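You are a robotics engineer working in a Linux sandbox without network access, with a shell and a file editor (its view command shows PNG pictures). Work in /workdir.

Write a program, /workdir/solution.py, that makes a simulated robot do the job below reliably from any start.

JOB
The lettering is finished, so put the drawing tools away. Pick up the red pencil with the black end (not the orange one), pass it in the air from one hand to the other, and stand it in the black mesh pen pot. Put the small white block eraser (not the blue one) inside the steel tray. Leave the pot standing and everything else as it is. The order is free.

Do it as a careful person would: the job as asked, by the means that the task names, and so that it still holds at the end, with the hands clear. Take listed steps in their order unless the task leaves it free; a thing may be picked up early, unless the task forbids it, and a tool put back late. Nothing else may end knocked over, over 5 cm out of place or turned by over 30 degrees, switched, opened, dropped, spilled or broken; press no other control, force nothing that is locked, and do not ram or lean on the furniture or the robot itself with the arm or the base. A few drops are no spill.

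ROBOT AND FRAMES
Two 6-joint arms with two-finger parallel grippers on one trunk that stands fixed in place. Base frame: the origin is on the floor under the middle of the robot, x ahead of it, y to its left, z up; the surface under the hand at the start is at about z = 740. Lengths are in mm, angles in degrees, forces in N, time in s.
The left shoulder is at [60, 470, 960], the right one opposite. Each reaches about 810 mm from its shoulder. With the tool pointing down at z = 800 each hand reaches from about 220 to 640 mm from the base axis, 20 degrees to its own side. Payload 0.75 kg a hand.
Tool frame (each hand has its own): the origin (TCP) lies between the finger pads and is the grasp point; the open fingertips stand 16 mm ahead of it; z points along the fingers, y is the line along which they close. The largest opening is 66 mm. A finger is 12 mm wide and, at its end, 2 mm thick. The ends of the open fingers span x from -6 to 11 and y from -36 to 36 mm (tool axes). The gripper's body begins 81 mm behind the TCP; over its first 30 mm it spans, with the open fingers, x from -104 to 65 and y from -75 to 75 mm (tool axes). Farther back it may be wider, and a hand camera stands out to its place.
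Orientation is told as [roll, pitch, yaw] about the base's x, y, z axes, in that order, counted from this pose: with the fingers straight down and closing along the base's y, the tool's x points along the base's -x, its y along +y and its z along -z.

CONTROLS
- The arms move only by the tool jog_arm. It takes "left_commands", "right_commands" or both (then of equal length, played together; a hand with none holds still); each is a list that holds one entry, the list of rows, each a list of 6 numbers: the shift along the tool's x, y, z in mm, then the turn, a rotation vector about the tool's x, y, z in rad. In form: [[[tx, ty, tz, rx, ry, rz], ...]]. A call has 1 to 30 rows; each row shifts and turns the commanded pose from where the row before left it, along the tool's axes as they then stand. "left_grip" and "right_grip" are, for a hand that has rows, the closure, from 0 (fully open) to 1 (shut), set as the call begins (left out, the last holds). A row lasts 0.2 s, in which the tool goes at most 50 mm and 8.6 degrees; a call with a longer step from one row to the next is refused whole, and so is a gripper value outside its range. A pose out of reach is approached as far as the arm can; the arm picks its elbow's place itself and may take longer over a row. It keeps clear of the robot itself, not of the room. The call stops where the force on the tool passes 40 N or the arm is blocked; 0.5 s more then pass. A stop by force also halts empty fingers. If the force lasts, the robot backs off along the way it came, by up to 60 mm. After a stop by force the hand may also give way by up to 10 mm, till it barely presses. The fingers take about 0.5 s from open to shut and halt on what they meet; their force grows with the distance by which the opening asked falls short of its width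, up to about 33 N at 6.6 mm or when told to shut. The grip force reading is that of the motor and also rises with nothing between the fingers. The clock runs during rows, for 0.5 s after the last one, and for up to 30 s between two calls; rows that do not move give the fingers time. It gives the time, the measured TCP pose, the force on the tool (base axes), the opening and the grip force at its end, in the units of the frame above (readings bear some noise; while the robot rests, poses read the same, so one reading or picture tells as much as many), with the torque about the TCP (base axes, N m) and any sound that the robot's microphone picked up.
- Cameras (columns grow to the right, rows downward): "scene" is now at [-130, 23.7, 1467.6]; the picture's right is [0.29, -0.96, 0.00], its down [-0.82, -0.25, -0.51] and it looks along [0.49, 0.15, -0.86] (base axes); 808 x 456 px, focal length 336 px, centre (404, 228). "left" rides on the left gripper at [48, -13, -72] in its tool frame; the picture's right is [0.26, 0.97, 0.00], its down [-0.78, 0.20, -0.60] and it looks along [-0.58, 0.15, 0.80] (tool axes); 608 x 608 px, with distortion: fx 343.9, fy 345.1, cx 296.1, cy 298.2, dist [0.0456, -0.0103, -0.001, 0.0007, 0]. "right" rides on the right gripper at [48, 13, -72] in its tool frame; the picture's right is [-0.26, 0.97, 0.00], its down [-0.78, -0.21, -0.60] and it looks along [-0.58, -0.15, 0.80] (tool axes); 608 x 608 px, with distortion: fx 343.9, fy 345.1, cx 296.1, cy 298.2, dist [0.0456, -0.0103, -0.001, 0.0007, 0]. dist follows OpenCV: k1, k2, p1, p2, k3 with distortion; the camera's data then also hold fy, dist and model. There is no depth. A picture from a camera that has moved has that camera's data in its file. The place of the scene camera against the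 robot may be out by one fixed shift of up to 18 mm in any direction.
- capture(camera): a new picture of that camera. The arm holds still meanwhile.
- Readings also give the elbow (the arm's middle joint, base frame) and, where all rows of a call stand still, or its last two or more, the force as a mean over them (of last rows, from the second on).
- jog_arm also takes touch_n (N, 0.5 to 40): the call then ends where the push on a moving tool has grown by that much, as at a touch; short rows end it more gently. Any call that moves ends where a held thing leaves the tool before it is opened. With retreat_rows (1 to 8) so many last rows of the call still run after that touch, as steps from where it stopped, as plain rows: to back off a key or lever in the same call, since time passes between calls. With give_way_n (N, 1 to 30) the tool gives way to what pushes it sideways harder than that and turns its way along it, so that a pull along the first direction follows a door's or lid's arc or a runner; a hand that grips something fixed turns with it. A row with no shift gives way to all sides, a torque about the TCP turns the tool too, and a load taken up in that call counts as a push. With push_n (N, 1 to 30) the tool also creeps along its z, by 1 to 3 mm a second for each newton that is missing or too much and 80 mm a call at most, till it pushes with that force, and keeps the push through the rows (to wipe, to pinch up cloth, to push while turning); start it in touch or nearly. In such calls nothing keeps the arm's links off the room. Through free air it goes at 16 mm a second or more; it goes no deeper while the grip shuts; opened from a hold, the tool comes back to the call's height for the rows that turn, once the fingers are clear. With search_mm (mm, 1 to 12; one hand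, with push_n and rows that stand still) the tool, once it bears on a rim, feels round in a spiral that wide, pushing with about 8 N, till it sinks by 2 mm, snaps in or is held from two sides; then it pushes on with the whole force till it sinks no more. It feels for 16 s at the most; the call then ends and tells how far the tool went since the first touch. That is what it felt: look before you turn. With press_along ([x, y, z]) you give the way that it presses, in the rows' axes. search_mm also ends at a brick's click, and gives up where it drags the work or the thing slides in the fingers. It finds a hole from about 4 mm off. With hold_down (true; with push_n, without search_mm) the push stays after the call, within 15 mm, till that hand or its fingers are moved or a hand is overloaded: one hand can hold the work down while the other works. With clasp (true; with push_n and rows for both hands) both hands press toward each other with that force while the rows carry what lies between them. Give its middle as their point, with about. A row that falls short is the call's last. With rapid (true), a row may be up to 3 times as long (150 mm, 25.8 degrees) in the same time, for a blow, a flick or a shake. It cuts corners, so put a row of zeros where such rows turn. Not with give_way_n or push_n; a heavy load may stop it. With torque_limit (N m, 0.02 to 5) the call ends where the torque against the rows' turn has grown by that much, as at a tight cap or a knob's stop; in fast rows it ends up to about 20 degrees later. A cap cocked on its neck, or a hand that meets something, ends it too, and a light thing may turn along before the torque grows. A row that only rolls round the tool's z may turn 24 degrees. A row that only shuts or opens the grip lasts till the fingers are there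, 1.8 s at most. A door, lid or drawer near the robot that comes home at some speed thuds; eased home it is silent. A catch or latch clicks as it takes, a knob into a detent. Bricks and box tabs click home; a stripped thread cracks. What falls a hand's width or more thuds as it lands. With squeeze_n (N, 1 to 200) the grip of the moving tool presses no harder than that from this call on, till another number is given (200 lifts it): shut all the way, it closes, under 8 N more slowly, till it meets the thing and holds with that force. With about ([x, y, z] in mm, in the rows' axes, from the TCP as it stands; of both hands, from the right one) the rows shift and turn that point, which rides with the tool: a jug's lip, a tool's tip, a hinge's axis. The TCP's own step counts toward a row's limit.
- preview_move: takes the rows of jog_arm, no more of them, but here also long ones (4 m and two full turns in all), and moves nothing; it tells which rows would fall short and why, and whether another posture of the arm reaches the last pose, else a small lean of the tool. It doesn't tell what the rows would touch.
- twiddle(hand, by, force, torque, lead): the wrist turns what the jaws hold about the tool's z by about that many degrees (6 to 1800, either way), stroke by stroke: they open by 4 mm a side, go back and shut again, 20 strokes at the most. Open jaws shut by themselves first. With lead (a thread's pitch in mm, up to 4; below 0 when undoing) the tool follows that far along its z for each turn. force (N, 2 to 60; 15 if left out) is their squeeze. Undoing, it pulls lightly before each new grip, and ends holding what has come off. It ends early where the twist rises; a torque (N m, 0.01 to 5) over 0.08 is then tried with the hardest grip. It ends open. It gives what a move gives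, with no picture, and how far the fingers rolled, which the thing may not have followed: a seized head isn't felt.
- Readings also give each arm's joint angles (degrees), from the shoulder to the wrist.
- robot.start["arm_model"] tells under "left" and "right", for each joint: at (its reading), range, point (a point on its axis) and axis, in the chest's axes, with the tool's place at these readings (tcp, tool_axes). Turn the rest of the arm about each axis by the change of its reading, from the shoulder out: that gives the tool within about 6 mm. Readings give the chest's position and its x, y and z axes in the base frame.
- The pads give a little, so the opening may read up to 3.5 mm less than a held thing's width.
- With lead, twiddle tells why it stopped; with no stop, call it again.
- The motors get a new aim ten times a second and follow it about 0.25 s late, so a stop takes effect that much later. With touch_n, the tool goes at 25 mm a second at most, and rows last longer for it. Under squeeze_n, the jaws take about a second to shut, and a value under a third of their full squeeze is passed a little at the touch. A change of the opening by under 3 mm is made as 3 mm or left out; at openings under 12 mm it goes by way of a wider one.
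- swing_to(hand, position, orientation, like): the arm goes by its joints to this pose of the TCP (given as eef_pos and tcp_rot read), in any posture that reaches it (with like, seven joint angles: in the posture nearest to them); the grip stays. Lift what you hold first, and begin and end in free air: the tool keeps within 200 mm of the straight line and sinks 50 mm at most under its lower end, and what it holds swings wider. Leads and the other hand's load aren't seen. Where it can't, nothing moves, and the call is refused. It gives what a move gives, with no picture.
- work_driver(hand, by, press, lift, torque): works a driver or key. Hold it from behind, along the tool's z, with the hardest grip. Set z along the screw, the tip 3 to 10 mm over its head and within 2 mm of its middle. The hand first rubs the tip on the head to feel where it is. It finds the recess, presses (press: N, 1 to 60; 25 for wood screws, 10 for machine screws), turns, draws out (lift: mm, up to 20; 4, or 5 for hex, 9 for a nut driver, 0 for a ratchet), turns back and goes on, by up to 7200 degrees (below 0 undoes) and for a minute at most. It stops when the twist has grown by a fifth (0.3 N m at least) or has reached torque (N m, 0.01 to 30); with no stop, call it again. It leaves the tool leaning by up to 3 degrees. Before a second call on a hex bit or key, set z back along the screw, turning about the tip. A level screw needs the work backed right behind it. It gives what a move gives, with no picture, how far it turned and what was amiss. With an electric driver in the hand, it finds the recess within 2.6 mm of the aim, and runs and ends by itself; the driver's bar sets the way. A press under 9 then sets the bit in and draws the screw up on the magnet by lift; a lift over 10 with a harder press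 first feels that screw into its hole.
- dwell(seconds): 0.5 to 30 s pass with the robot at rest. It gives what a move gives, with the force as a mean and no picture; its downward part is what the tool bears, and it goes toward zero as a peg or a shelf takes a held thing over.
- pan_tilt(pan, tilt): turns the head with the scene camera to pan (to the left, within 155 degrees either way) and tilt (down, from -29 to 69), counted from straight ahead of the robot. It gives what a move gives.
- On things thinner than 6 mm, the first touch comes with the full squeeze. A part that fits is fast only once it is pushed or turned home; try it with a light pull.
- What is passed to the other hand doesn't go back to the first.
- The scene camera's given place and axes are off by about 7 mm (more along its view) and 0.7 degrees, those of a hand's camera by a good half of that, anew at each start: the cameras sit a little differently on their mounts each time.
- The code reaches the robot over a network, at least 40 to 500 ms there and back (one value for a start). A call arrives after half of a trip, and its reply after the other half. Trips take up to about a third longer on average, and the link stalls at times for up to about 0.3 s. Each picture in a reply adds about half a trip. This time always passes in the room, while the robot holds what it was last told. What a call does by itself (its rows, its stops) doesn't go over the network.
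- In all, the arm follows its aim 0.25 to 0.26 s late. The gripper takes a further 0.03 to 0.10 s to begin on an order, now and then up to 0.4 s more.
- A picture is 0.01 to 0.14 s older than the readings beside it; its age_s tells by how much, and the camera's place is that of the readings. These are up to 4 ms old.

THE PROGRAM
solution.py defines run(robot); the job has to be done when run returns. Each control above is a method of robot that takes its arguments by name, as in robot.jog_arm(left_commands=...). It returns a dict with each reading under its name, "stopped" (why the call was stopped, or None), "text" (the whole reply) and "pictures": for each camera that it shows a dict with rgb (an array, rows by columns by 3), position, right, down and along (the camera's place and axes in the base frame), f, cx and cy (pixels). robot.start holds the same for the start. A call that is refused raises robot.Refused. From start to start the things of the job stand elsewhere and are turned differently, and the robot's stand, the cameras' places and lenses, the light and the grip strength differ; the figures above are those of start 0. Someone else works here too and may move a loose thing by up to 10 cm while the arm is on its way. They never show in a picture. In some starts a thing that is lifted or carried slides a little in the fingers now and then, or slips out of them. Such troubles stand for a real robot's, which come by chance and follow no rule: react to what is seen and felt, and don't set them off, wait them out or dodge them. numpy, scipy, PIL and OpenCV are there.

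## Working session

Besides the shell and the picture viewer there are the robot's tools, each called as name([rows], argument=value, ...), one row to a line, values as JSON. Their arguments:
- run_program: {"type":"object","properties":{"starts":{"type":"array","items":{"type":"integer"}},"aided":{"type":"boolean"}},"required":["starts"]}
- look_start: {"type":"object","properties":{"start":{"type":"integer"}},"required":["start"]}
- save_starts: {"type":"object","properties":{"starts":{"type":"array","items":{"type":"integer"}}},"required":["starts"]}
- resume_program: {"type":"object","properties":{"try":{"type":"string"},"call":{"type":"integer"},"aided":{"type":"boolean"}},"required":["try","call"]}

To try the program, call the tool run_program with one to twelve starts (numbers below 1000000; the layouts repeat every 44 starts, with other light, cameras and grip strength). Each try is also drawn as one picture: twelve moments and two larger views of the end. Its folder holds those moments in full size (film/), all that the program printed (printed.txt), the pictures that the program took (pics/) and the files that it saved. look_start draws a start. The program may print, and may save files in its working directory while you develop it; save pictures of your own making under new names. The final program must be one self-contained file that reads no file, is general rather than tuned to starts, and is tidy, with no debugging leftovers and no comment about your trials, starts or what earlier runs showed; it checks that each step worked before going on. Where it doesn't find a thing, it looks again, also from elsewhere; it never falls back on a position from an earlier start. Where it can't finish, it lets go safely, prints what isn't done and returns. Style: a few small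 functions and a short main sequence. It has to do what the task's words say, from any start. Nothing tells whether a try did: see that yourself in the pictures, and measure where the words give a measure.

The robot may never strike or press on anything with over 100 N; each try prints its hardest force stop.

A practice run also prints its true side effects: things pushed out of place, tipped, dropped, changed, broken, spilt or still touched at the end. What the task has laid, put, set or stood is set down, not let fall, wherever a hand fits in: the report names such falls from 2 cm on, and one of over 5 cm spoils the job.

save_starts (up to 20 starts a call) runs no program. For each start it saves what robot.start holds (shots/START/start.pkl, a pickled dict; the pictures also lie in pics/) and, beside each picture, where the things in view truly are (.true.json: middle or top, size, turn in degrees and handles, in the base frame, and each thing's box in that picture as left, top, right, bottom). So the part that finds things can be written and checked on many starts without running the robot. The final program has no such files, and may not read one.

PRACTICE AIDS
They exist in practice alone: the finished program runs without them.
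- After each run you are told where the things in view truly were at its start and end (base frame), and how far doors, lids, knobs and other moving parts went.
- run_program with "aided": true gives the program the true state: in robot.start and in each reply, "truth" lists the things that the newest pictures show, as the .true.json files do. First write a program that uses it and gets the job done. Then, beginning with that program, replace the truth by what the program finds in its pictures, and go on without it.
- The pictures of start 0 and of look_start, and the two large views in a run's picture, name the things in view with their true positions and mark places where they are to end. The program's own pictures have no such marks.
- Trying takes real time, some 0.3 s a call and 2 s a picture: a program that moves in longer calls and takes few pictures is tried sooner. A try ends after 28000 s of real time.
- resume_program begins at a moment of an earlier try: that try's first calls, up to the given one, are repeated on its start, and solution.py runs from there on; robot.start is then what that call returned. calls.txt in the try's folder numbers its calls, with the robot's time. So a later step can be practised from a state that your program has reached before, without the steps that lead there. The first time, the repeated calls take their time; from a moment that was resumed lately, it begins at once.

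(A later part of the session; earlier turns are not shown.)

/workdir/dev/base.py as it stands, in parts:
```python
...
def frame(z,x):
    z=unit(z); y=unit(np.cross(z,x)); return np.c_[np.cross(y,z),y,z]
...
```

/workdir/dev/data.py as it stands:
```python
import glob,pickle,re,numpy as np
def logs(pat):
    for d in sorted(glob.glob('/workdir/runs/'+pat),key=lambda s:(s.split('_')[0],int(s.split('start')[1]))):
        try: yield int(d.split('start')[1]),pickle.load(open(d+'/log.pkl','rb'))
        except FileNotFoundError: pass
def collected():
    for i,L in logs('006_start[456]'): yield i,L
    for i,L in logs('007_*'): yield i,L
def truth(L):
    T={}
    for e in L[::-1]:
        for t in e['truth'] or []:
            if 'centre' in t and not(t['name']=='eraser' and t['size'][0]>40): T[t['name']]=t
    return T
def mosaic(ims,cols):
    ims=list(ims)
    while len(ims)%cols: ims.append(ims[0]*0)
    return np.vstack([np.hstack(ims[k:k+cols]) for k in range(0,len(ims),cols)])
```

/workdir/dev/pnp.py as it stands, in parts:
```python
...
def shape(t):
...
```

```bash
mkdir -p /workdir/src; cd /workdir; cat > src/a_geometry.py <<'E'
"""Put the white eraser in the steel tray, and the red pencil, by way of both hands, in the pen pot.

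The head camera gives a rough map of the desk. Every fine step is steered by what a camera sees of a
thing next to the fingers, since the arms' own readings are some millimetres and degrees out.
Lengths are in mm and angles in degrees, in the base frame unless said otherwise.
"""
from collections import namedtuple
from itertools import product

import cv2
import numpy as np
from scipy import ndimage
from scipy.spatial.transform import Rotation

DESK = 740.0
POT_RADIUS, POT_HEIGHT = 40.0, 98.0
PENCIL_LENGTH, PENCIL_RED, PENCIL_WIDTH = 172.0, 130.0, 7.6
ERASER_SIZE = (32.0, 20.0, 11.0)
TRAY_SIZE = (275.0, 150.0)

SIDE = {"left": 1, "right": -1}
UPPER_ARM, FOREARM, WRIST_TO_TCP, ELBOW_CRANK = 305.9, 300.0, 199.7, 11.3
FINGERTIP, FULL_GAP = 16.0, 66.0
X, Y, UP = np.eye(3)
FINGERS_DOWN = np.diag([-1.0, 1.0, -1.0])

Pose = namedtuple("Pose", "p R")            # place, and the tool's axes as columns
Thing = namedtuple("Thing", "p along")      # middle, and the direction of its long side


class Setback(Exception):
    """A step did not work; the job goes on from a new look at the desk."""


# ---------------------------------------------------------------- geometry

def unit(v):
    return v / np.linalg.norm(v, axis=-1, keepdims=True)


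def dot(a, b):
    return (a * b).sum(-1)


def apart(a, b):
    """Distance as seen from above."""
    return np.linalg.norm((a - b)[..., :2], axis=-1)


def at_height(p, z):
    return np.array([p[0], p[1], z])


def heading(degrees):
    a = np.radians(degrees)
    return np.stack([np.cos(a), np.sin(a), 0 * a], -1)


def bearing(v):
    return np.degrees(np.arctan2(v[..., 1], v[..., 0]))


def tool_axes(yaw, pitch=0.0, roll=0.0):
    """Fingers down with the camera's side toward `yaw`, then leaned about the tool's y and x."""
    angles = np.stack(np.broadcast_arrays(180.0 - yaw, pitch, roll), -1)
    return FINGERS_DOWN @ Rotation.from_euler("ZYX", angles, degrees=True).as_matrix()


def shoulder(hand):
    return np.array([60.0, 470.0 * SIDE[hand], 960.0])


def joint_angles(hand, pose):
    """The seven joint readings (elbow up) for one or many poses, and how far the wrist is stretched."""
    z = pose.R[..., 2]
    wrist = pose.p - WRIST_TO_TCP * z - shoulder(hand)
    stretch = np.linalg.norm(wrist, axis=-1)
    slope = np.arccos(wrist[..., 2] / stretch)
    upper = slope - np.arccos(np.minimum((stretch**2 + UPPER_ARM**2 - FOREARM**2) / (2 * UPPER_ARM * stretch), 1))
    fore = slope + np.arccos(np.minimum((stretch**2 + FOREARM**2 - UPPER_ARM**2) / (2 * FOREARM * stretch), 1))
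    waist = bearing(wrist)
    along = heading(waist) * np.sin(fore)[..., None] + UP * np.cos(fore)[..., None]
    hinge = heading(waist + 90)
    under = np.cross(hinge, along)
    twist = np.arctan(-dot(z, hinge) / (dot(z, under) + 1e-9))
    hinge = hinge * np.cos(twist)[..., None] + under * np.sin(twist)[..., None]
    bend = np.arctan2(dot(z, np.cross(hinge, along)), dot(z, along))
    roll = np.arctan2(dot(pose.R[..., 0], hinge), dot(pose.R[..., 0], np.cross(hinge, z)))
    s = SIDE[hand]
    upper, fore, twist, bend, roll = np.degrees([upper, fore, twist, bend, roll])
    angles = [-s * waist, upper - ELBOW_CRANK, 0 * waist, fore - upper + ELBOW_CRANK, s * twist, bend, -s * roll]
    return np.stack(angles, -1), stretch


def finger_points(gap, side):
    """Points on one wedge-shaped finger, in the tool frame."""
    return np.array([[2 + a * (6 + w), side * (gap / 2 + b * (2 + w)), z]
                     for z, w in ((FINGERTIP, 0), (0, 6), (-18, 12), (-36, 19), (-56, 26), (-75, 26))
                     for a in (-1, 0, 1) for b in (0, 1)])


def gripper_points(hand, gap):
    """Points on the fingers, rail, camera, camera bracket and wrist, in the tool frame."""
    y = -13 * SIDE[hand]
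    boxes = [((-27, 27, 3), (-75, 75, 9), (-112, -78, 2)), ((33, 65, 3), (y - 15, y + 15, 3), (-90, -57, 2)),
             ((-104, -30, 5), (-23, 23, 3), (-135, -81, 3)), ((-32, 32, 3), (-32, 32, 3), (-230, -125, 4))]
    body = [list(product(*(np.linspace(*span) for span in box))) for box in boxes]
    return np.vstack([finger_points(gap, 1), finger_points(gap, -1), *body])

E
cat > src/b_pictures.py <<'E'

# ---------------------------------------------------------------- pictures

class Picture:
    """A camera's picture with its pose; `hidden` marks the pixels that the hand's own fingers cover."""

    def __init__(self, data, position=None):
        self.rgb = np.asarray(data["rgb"], np.float32)
        self.position = np.array(data["position"] if position is None else position, float)
        self.axes = np.column_stack([data["right"], data["down"], data["along"]])
        self.focal = np.array([data["f"], data.get("fy", data["f"])])
        self.centre = np.array([data["cx"], data["cy"]])
        self.distortion = data.get("dist", np.zeros(5))
        self.hidden = np.zeros(self.rgb.shape[:2], np.uint8)

    def pixels(self, points):
        q = (points - self.position) @ self.axes
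        n = np.clip(q[..., :2] / np.maximum(q[..., 2:], 1e-3), -2, 2)
        k1, k2, p1, p2, k3 = self.distortion
        x, y, r2 = n[..., 0], n[..., 1], dot(n, n)
        skew = np.stack([2 * p1 * x * y + p2 * (r2 + 2 * x * x), 2 * p2 * x * y + p1 * (r2 + 2 * y * y)], -1)
        return (n * (1 + r2 * (k1 + r2 * (k2 + r2 * k3)))[..., None] + skew) * self.focal + self.centre

    def sample(self, points, image=None, outside=cv2.BORDER_REPLICATE):
        """What the picture (or an image of its size) shows at a 2-D array of points."""
        image = self.rgb if image is None else image
        return cv2.remap(image, self.pixels(points).astype(np.float32), None, cv2.INTER_LINEAR, borderMode=outside)

    def shows(self, points):
        return self.sample(points, 1 - self.hidden, cv2.BORDER_CONSTANT) > 0

    def onto(self, points, z):
        """Where the lines of sight through these points meet the height z."""
        rays = points - self.position
        return self.position + rays * (z - self.position[2]) / rays[..., 2:]


class View:
    """A picture redrawn true to scale on a plane: rows run along u, columns along v."""

    def __init__(self, picture, middle, half, step, u=X, v=Y):
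        a, b = (np.arange(-h, h + step / 2, step) for h in half)
        self.picture, self.step, self.u, self.v = picture, step, u, v
        self.points = middle + a[:, None, None] * u + b[None, :, None] * v
        self.rgb = picture.sample(self.points)
        self.seen = picture.shows(self.points)

    def disc(self, radius):
        r = radius / self.step
        a = np.arange(-int(r), int(r) + 1)
        return (np.hypot(a[:, None], a) <= r).astype(np.uint8)

    def bar(self, length, width, angle):
        r = int(np.hypot(length, width) / 2 / self.step) + 1
        a, b = np.mgrid[-r:r + 1, -r:r + 1] * self.step
        c, s, _ = heading(angle)
        return np.clip((width / 2 - abs(b * c - a * s)) / self.step + 0.5, 0, 1) * (abs(a * c + b * s) <= length / 2)

    def direction(self, angle):
        c, s, _ = heading(angle)
        return c * self.u + s * self.v

    def peak(self, score):
        return self.points[np.unravel_index(np.argmax(score), score.shape)]


def mean_over(image, kernel):
    return cv2.filter2D(image, -1, (kernel / kernel.sum()).astype(np.float32), borderType=cv2.BORDER_REPLICATE)


def redness(rgb):
    """High for red; about nothing for brown, white, grey and blue, and below that for orange."""
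    r, g, b = np.log(np.moveaxis(rgb, -1, 0) + 25)
    return r + b - 2 * g


def greyness(rgb):
    """About 1 for colourless things and 0 for the brown wood that fills most of the view."""
    r, _, b = np.log(np.moveaxis(rgb, -1, 0) + 10)
    return np.clip(1 - (r - b) / max(np.percentile(r - b, 65), 0.2), 0, 1)


def camera_offset(data, tool, gap):
    """Where a hand's camera truly sits in the tool frame: the place that lays the fingertips on their edges."""
    picture = Picture(data)
    smooth = cv2.GaussianBlur(np.log(picture.rgb + 20), None, 1.5)
    slope = np.sqrt(sum(cv2.Sobel(smooth, -1, *d).__pow__(2).sum(-1) for d in ((1, 0), (0, 1))))
    slope = np.tanh(slope / 1.5)
    outline = np.array([[14.6, 9, -4], [8, 1, FINGERTIP], [-2.5, 0.3, FINGERTIP], [-6.5, 0.5, -4]]) + Y * gap / 2
    edges = np.vstack([np.linspace(a, b, 12) * [1, s, 1] for a, b in zip(outline, outline[1:]) for s in (1, -1)])
    shifts = np.array(list(product(np.arange(-9, 9.1, 0.6), repeat=3)))
    fit = picture.sample(tool.p + (edges - shifts[:, None]) @ tool.R.T, slope).mean(1)
    return (picture.position - tool.p) @ tool.R + shifts[np.argmax(fit - 3e-4 * dot(shifts, shifts))]

E
cat > dev/tcal.py <<'E'
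import sys; sys.path.insert(0,'/workdir/dev')
exec(open('/workdir/src/a_geometry.py').read()+open('/workdir/src/b_pictures.py').read())
import pickle
from data import *
np.set_printoptions(precision=1,suppress=True,linewidth=170)
def pose(r,h): return Pose(np.array(r[h+'_eef_pos'],float), Rotation.from_euler('xyz',r[h+'_tcp_rot'],degrees=True).as_matrix()@FINGERS_DOWN)
ims=[];O={'left':[],'right':[]}
for i,L in collected():
    s=pickle.load(open(f'/workdir/shots/{i}/start.pkl','rb'))
    for h in SIDE:
        out=[]
        for d,r in [(s['pictures'][h],s)]+[(e['pic'],e['r']) for e in L if e['cam']==h][:3]:
            t=pose(r,h); o=camera_offset(d,t,r[h+'_finger_gap']); out.append(o)
        O[h].append(out[0]); print(i,h,*out)
        if len(ims)<8:
            pic=Picture(d,t.p+t.R@o); im=d['rgb'][:,:,::-1].copy(); im=cv2.resize(im,None,fx=2,fy=2)
            ol=np.array([[14.6, 9, -4], [8, 1, FINGERTIP], [-2.5, 0.3, FINGERTIP], [-6.5, 0.5, -4]]) + Y*33
            for sg in(1,-1): cv2.polylines(im,[(pic.pixels(t.p+(ol*[1,sg,1])@t.R.T)*2+.5).round().astype(np.int32)],False,(0,255,0),1)
            ims.append(im[330:720,200:1000])
for h in O: print(h,np.mean(O[h],0),np.std(O[h],0))
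cv2.imwrite('/workdir/view/a.png',mosaic(ims[:6],2))
E
python3 dev/tcal.py
```

```text
4 left [ 48.8  -8.9 -81.1] [ 42.3 -12.4 -65.6] [ 42.3 -12.3 -65.7]
4 right [ 48.2  10.7 -69.3] [ 48.4  10.8 -69.3] [ 49.2  11.4 -69.8]
5 left [ 51.1 -13.5 -79.4]
5 right [ 45.7  11.3 -71.8] [ 45.6  11.4 -71.3] [ 45.5  11.1 -71.3] [ 46.2  11.3 -72. ]
6 left [ 54.6 -10.8 -77.8] [ 54.9 -10.9 -79. ] [ 54.3 -10.5 -78.5]
6 right [ 45.9  12.5 -66.1] [ 46.2  12.4 -66.3] [ 46.   12.1 -65.2]
1 left [ 53.3 -11.8 -75.4]
1 right [ 45.7  13.6 -69.1] [ 46.3  14.2 -71.3] [ 45.6  13.5 -70.9] [ 45.5  14.  -70.4]
2 left [ 44.4 -16.9 -73.1]
2 right [ 50.7  14.8 -73.3] [ 50.4  14.7 -73.6] [ 50.3  15.  -73.5] [ 50.1  14.7 -73.4]
3 left [ 47.  -14.2 -69.9]
3 right [ 47.7  16.1 -74.1] [ 47.7  15.9 -74.3] [ 48.2  16.2 -74.8] [ 47.9  16.2 -74.7]
9 left [ 49.3 -11.  -73.4] [ 49.1 -11.3 -73.5] [ 49.3 -11.5 -73.3]
9 right [ 48.2  11.1 -73.3] [ 49.   11.4 -74.4] [ 48.5  11.5 -74.2]
13 left [ 52.3 -15.8 -74.6] [ 52.2 -16.1 -74.2] [ 52.1 -16.  -74.6]
13 right [ 53.2  15.5 -81. ] [ 53.2  15.5 -80.9] [ 54.   15.6 -80.9]
16 left [ 50.7 -10.2 -79.9]
16 right [ 46.2  11.5 -63.3] [ 49.6  15.2 -74.2] [ 46.6  11.8 -63.9] [ 46.1  11.3 -63.4]
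18 left [ 51.7 -14.4 -72.7]
18 right [ 47.   12.5 -74.4] [ 49.3  14.2 -77.7] [ 48.   13.6 -76.5] [ 47.4  12.2 -73.5]
19 left [ 45.8  -7.4 -76.2] [ 46.4  -7.3 -76.1] [ 46.2  -7.4 -75.8]
19 right [ 50.4  10.9 -71.2] [ 50.9  11.  -71.2] [ 50.9  10.8 -71.5]
25 left [ 43.7 -10.8 -71.6]
25 right [ 46.   13.7 -78.5] [ 46.2  14.1 -79.6] [ 46.4  14.  -79.6] [ 46.8  14.1 -79.8]
27 left [ 51.8 -12.8 -73.8]
27 right [ 52.5  14.4 -73.4] [ 51.7  13.9 -72.2] [ 52.4  14.6 -73.6] [ 52.2  14.4 -73. ]
30 left [ 48.3 -10.1 -72. ]
30 right [ 47.5  15.1 -76.9] [ 47.8  15.3 -77.3] [ 48.8  17.  -80.4] [ 46.9  14.4 -76.4]
31 left [ 44.2 -12.2 -67.9] [ 45.  -12.7 -67.3] [ 44.6 -12.3 -67.1]
31 right [ 55.   17.3 -74.8] [ 55.6  17.  -75.1] [ 55.5  17.1 -75.5]
left [ 49.1 -12.1 -74.6] [3.4 2.5 3.6]
right [ 48.7  13.4 -72.7] [2.9 2.  4.4]
```

View /workdir/view/a.png

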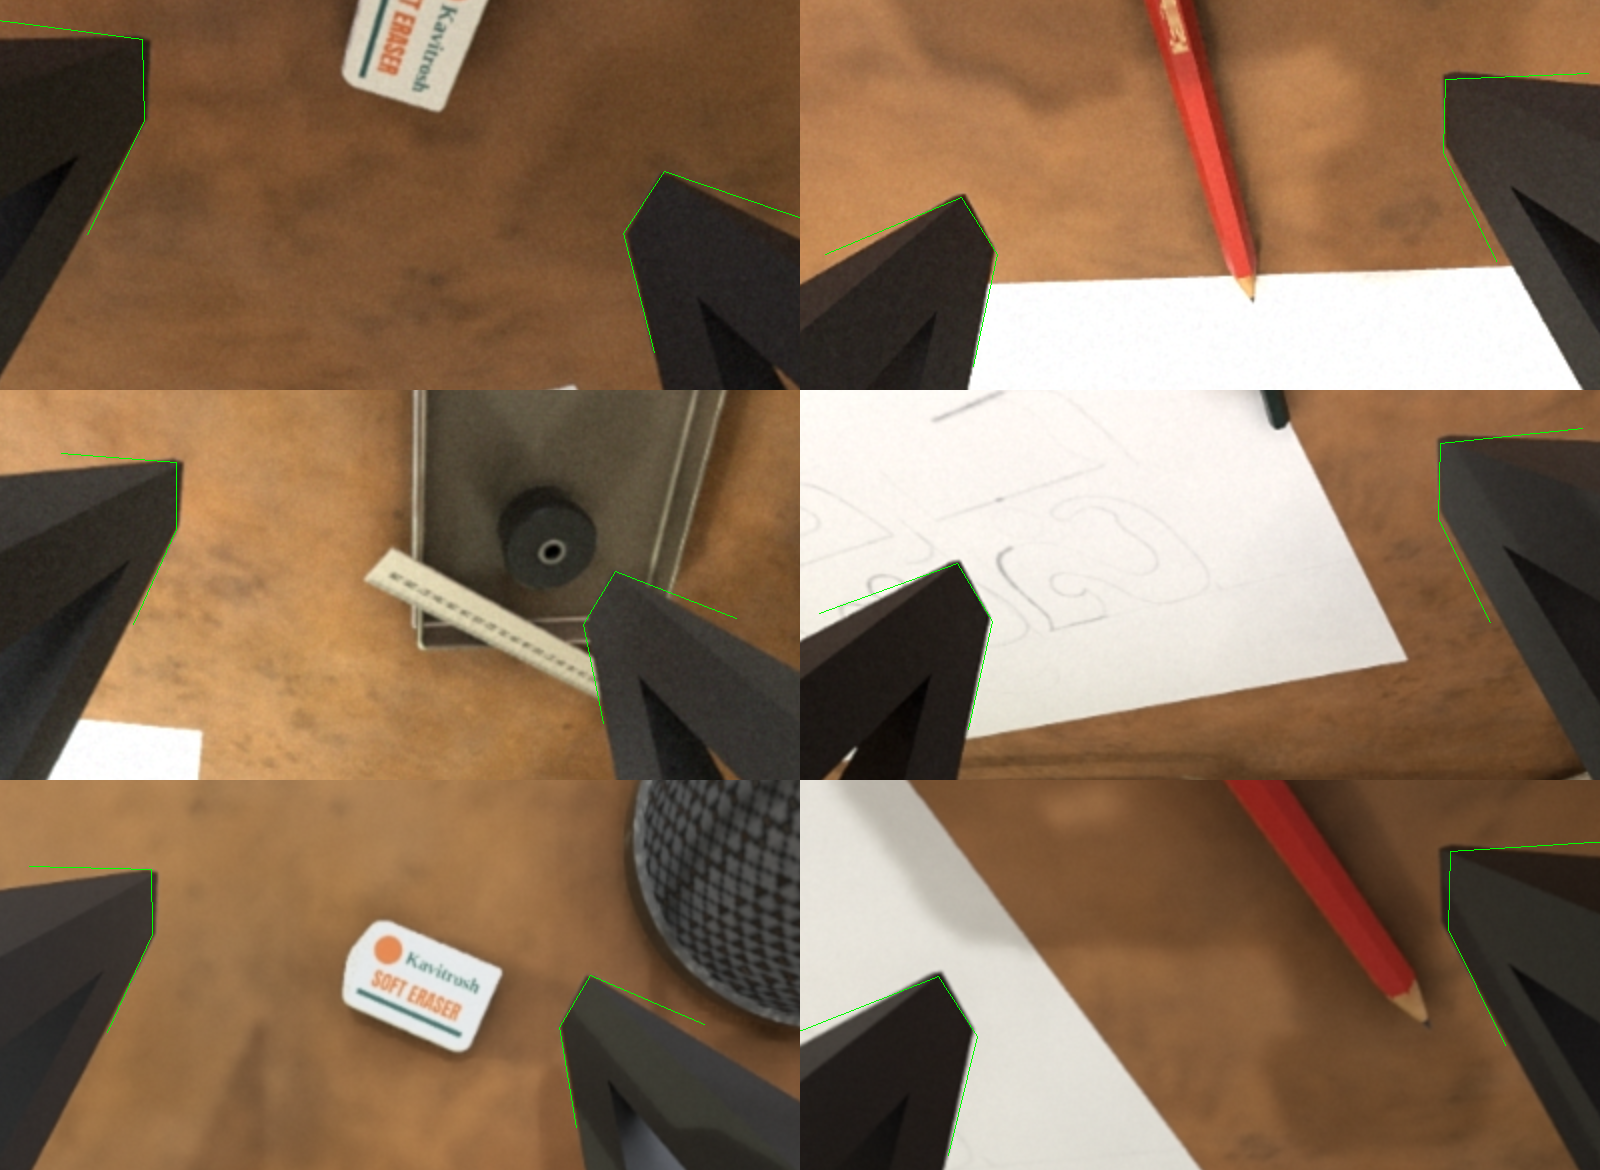

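```bash
cd /workdir && ls -la . src dev view | head -120
```

```text
.:
total 48
drwxr-xr-x  9 agent agent 4096 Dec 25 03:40 .
drwxr-xr-x 22 root  root  4096 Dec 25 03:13 ..
drwxr-xr-x  2 agent agent 4096 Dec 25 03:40 dev
drwxr-xr-x  2 agent agent 4096 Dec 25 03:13 pics
drwxr-xr-x 23 agent agent 4096 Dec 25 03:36 runs
drwxr-xr-x 34 agent agent 4096 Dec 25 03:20 shots
-rw-r--r--  1 agent agent 6373 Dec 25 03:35 solution.py
drwxr-xr-x  2 agent agent 4096 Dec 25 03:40 src
drwxr-xr-x  3 agent agent 4096 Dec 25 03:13 start0
drwxr-xr-x  2 agent agent 4096 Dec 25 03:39 view

dev:
total 40
drwxr-xr-x 2 agent agent 4096 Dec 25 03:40 .
drwxr-xr-x 9 agent agent 4096 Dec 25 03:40 ..
-rw-r--r-- 1 agent agent 3123 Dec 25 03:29 base.py
-rw-r--r-- 1 agent agent 3250 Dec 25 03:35 collect.py
-rw-r--r-- 1 agent agent  739 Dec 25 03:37 data.py
-rw-r--r-- 1 agent agent  396 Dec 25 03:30 layouts.py
-rw-r--r-- 1 agent agent 2117 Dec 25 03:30 plan0.py
-rw-r--r-- 1 agent agent 3277 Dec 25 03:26 pnp.py
-rw-r--r-- 1 agent agent  691 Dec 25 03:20 sheet.py
-rw-r--r-- 1 agent agent 1259 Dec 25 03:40 tcal.py

src:
total 24
drwxr-xr-x 2 agent agent 4096 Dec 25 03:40 .
drwxr-xr-x 9 agent agent 4096 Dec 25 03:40 ..
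-rw-r--r-- 1 agent agent 4255 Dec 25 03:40 a_geometry.py
-rw-r--r-- 1 agent agent 4442 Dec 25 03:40 b_pictures.py

view:
total 16540
drwxr-xr-x 2 agent agent    4096 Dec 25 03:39 .
drwxr-xr-x 9 agent agent    4096 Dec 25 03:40 ..
-rw-r--r-- 1 agent agent 1785733 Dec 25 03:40 a.png
-rw-r--r-- 1 agent agent 1278987 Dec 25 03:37 b.png
-rw-r--r-- 1 agent agent   65107 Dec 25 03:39 m_left.png
-rw-r--r-- 1 agent agent   57419 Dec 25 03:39 m_right.png
-rw-r--r-- 1 agent agent 3357569 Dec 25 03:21 r0.png
-rw-r--r-- 1 agent agent 3421753 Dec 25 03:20 s0.png
-rw-r--r-- 1 agent agent 3407234 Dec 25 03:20 s1.png
-rw-r--r-- 1 agent agent 3540716 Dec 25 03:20 s2.png
```

```bash
cd /workdir && cat src/a_geometry.py src/b_pictures.py
```

```text
"""Put the white eraser in the steel tray, and the red pencil, by way of both hands, in the pen pot.

The head camera gives a rough map of the desk. Every fine step is steered by what a camera sees of a
thing next to the fingers, since the arms' own readings are some millimetres and degrees out.
Lengths are in mm and angles in degrees, in the base frame unless said otherwise.
"""
from collections import namedtuple
from itertools import product

import cv2
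import numpy as np
from scipy import ndimage
from scipy.spatial.transform import Rotation

DESK = 740.0
POT_RADIUS, POT_HEIGHT = 40.0, 98.0
PENCIL_LENGTH, PENCIL_RED, PENCIL_WIDTH = 172.0, 130.0, 7.6
ERASER_SIZE = (32.0, 20.0, 11.0)
TRAY_SIZE = (275.0, 150.0)

SIDE = {"left": 1, "right": -1}
UPPER_ARM, FOREARM, WRIST_TO_TCP, ELBOW_CRANK = 305.9, 300.0, 199.7, 11.3
FINGERTIP, FULL_GAP = 16.0, 66.0
X, Y, UP = np.eye(3)
FINGERS_DOWN = np.diag([-1.0, 1.0, -1.0])

Pose = namedtuple("Pose", "p R")            # place, and the tool's axes as columns
Thing = namedtuple("Thing", "p along")      # middle, and the direction of its long side


class Setback(Exception):
    """A step did not work; the job goes on from a new look at the desk."""


# ---------------------------------------------------------------- geometry

def unit(v):
    return v / np.linalg.norm(v, axis=-1, keepdims=True)


def dot(a, b):
    return (a * b).sum(-1)


def apart(a, b):
    """Distance as seen from above."""
    return np.linalg.norm((a - b)[..., :2], axis=-1)


def at_height(p, z):
    return np.array([p[0], p[1], z])


def heading(degrees):
    a = np.radians(degrees)
    return np.stack([np.cos(a), np.sin(a), 0 * a], -1)


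def bearing(v):
    return np.degrees(np.arctan2(v[..., 1], v[..., 0]))


def tool_axes(yaw, pitch=0.0, roll=0.0):
    """Fingers down with the camera's side toward `yaw`, then leaned about the tool's y and x."""
    angles = np.stack(np.broadcast_arrays(180.0 - yaw, pitch, roll), -1)
    return FINGERS_DOWN @ Rotation.from_euler("ZYX", angles, degrees=True).as_matrix()


def shoulder(hand):
    return np.array([60.0, 470.0 * SIDE[hand], 960.0])


def joint_angles(hand, pose):
    """The seven joint readings (elbow up) for one or many poses, and how far the wrist is stretched."""
    z = pose.R[..., 2]
    wrist = pose.p - WRIST_TO_TCP * z - shoulder(hand)
    stretch = np.linalg.norm(wrist, axis=-1)
    slope = np.arccos(wrist[..., 2] / stretch)
    upper = slope - np.arccos(np.minimum((stretch**2 + UPPER_ARM**2 - FOREARM**2) / (2 * UPPER_ARM * stretch), 1))
    fore = slope + np.arccos(np.minimum((stretch**2 + FOREARM**2 - UPPER_ARM**2) / (2 * FOREARM * stretch), 1))
    waist = bearing(wrist)
    along = heading(waist) * np.sin(fore)[..., None] + UP * np.cos(fore)[..., None]
    hinge = heading(waist + 90)
    under = np.cross(hinge, along)
    twist = np.arctan(-dot(z, hinge) / (dot(z, under) + 1e-9))
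    hinge = hinge * np.cos(twist)[..., None] + under * np.sin(twist)[..., None]
    bend = np.arctan2(dot(z, np.cross(hinge, along)), dot(z, along))
    roll = np.arctan2(dot(pose.R[..., 0], hinge), dot(pose.R[..., 0], np.cross(hinge, z)))
    s = SIDE[hand]
    upper, fore, twist, bend, roll = np.degrees([upper, fore, twist, bend, roll])
    angles = [-s * waist, upper - ELBOW_CRANK, 0 * waist, fore - upper + ELBOW_CRANK, s * twist, bend, -s * roll]
    return np.stack(angles, -1), stretch


def finger_points(gap, side):
    """Points on one wedge-shaped finger, in the tool frame."""
    return np.array([[2 + a * (6 + w), side * (gap / 2 + b * (2 + w)), z]
                     for z, w in ((FINGERTIP, 0), (0, 6), (-18, 12), (-36, 19), (-56, 26), (-75, 26))
                     for a in (-1, 0, 1) for b in (0, 1)])


def gripper_points(hand, gap):
    """Points on the fingers, rail, camera, camera bracket and wrist, in the tool frame."""
    y = -13 * SIDE[hand]
    boxes = [((-27, 27, 3), (-75, 75, 9), (-112, -78, 2)), ((33, 65, 3), (y - 15, y + 15, 3), (-90, -57, 2)),
             ((-104, -30, 5), (-23, 23, 3), (-135, -81, 3)), ((-32, 32, 3), (-32, 32, 3), (-230, -125, 4))]
    body = [list(product(*(np.linspace(*span) for span in box))) for box in boxes]
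    return np.vstack([finger_points(gap, 1), finger_points(gap, -1), *body])


# ---------------------------------------------------------------- pictures

class Picture:
    """A camera's picture with its pose; `hidden` marks the pixels that the hand's own fingers cover."""

    def __init__(self, data, position=None):
        self.rgb = np.asarray(data["rgb"], np.float32)
        self.position = np.array(data["position"] if position is None else position, float)
        self.axes = np.column_stack([data["right"], data["down"], data["along"]])
        self.focal = np.array([data["f"], data.get("fy", data["f"])])
        self.centre = np.array([data["cx"], data["cy"]])
        self.distortion = data.get("dist", np.zeros(5))
        self.hidden = np.zeros(self.rgb.shape[:2], np.uint8)

    def pixels(self, points):
        q = (points - self.position) @ self.axes
        n = np.clip(q[..., :2] / np.maximum(q[..., 2:], 1e-3), -2, 2)
        k1, k2, p1, p2, k3 = self.distortion
        x, y, r2 = n[..., 0], n[..., 1], dot(n, n)
        skew = np.stack([2 * p1 * x * y + p2 * (r2 + 2 * x * x), 2 * p2 * x * y + p1 * (r2 + 2 * y * y)], -1)
        return (n * (1 + r2 * (k1 + r2 * (k2 + r2 * k3)))[..., None] + skew) * self.focal + self.centre

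    def sample(self, points, image=None, outside=cv2.BORDER_REPLICATE):
        """What the picture (or an image of its size) shows at a 2-D array of points."""
        image = self.rgb if image is None else image
        return cv2.remap(image, self.pixels(points).astype(np.float32), None, cv2.INTER_LINEAR, borderMode=outside)

    def shows(self, points):
        return self.sample(points, 1 - self.hidden, cv2.BORDER_CONSTANT) > 0

    def onto(self, points, z):
        """Where the lines of sight through these points meet the height z."""
        rays = points - self.position
        return self.position + rays * (z - self.position[2]) / rays[..., 2:]


class View:
    """A picture redrawn true to scale on a plane: rows run along u, columns along v."""

    def __init__(self, picture, middle, half, step, u=X, v=Y):
        a, b = (np.arange(-h, h + step / 2, step) for h in half)
        self.picture, self.step, self.u, self.v = picture, step, u, v
        self.points = middle + a[:, None, None] * u + b[None, :, None] * v
        self.rgb = picture.sample(self.points)
        self.seen = picture.shows(self.points)

    def disc(self, radius):
        r = radius / self.step
        a = np.arange(-int(r), int(r) + 1)
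        return (np.hypot(a[:, None], a) <= r).astype(np.uint8)

    def bar(self, length, width, angle):
        r = int(np.hypot(length, width) / 2 / self.step) + 1
        a, b = np.mgrid[-r:r + 1, -r:r + 1] * self.step
        c, s, _ = heading(angle)
        return np.clip((width / 2 - abs(b * c - a * s)) / self.step + 0.5, 0, 1) * (abs(a * c + b * s) <= length / 2)

    def direction(self, angle):
        c, s, _ = heading(angle)
        return c * self.u + s * self.v

    def peak(self, score):
        return self.points[np.unravel_index(np.argmax(score), score.shape)]


def mean_over(image, kernel):
    return cv2.filter2D(image, -1, (kernel / kernel.sum()).astype(np.float32), borderType=cv2.BORDER_REPLICATE)


def redness(rgb):
    """High for red; about nothing for brown, white, grey and blue, and below that for orange."""
    r, g, b = np.log(np.moveaxis(rgb, -1, 0) + 25)
    return r + b - 2 * g


def greyness(rgb):
    """About 1 for colourless things and 0 for the brown wood that fills most of the view."""
    r, _, b = np.log(np.moveaxis(rgb, -1, 0) + 10)
    return np.clip(1 - (r - b) / max(np.percentile(r - b, 65), 0.2), 0, 1)


def camera_offset(data, tool, gap):
    """Where a hand's camera truly sits in the tool frame: the place that lays the fingertips on their edges."""
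    picture = Picture(data)
    smooth = cv2.GaussianBlur(np.log(picture.rgb + 20), None, 1.5)
    slope = np.sqrt(sum(cv2.Sobel(smooth, -1, *d).__pow__(2).sum(-1) for d in ((1, 0), (0, 1))))
    slope = np.tanh(slope / 1.5)
    outline = np.array([[14.6, 9, -4], [8, 1, FINGERTIP], [-2.5, 0.3, FINGERTIP], [-6.5, 0.5, -4]]) + Y * gap / 2
    edges = np.vstack([np.linspace(a, b, 12) * [1, s, 1] for a, b in zip(outline, outline[1:]) for s in (1, -1)])
    shifts = np.array(list(product(np.arange(-9, 9.1, 0.6), repeat=3)))
    fit = picture.sample(tool.p + (edges - shifts[:, None]) @ tool.R.T, slope).mean(1)
    return (picture.position - tool.p) @ tool.R + shifts[np.argmax(fit - 3e-4 * dot(shifts, shifts))]
```

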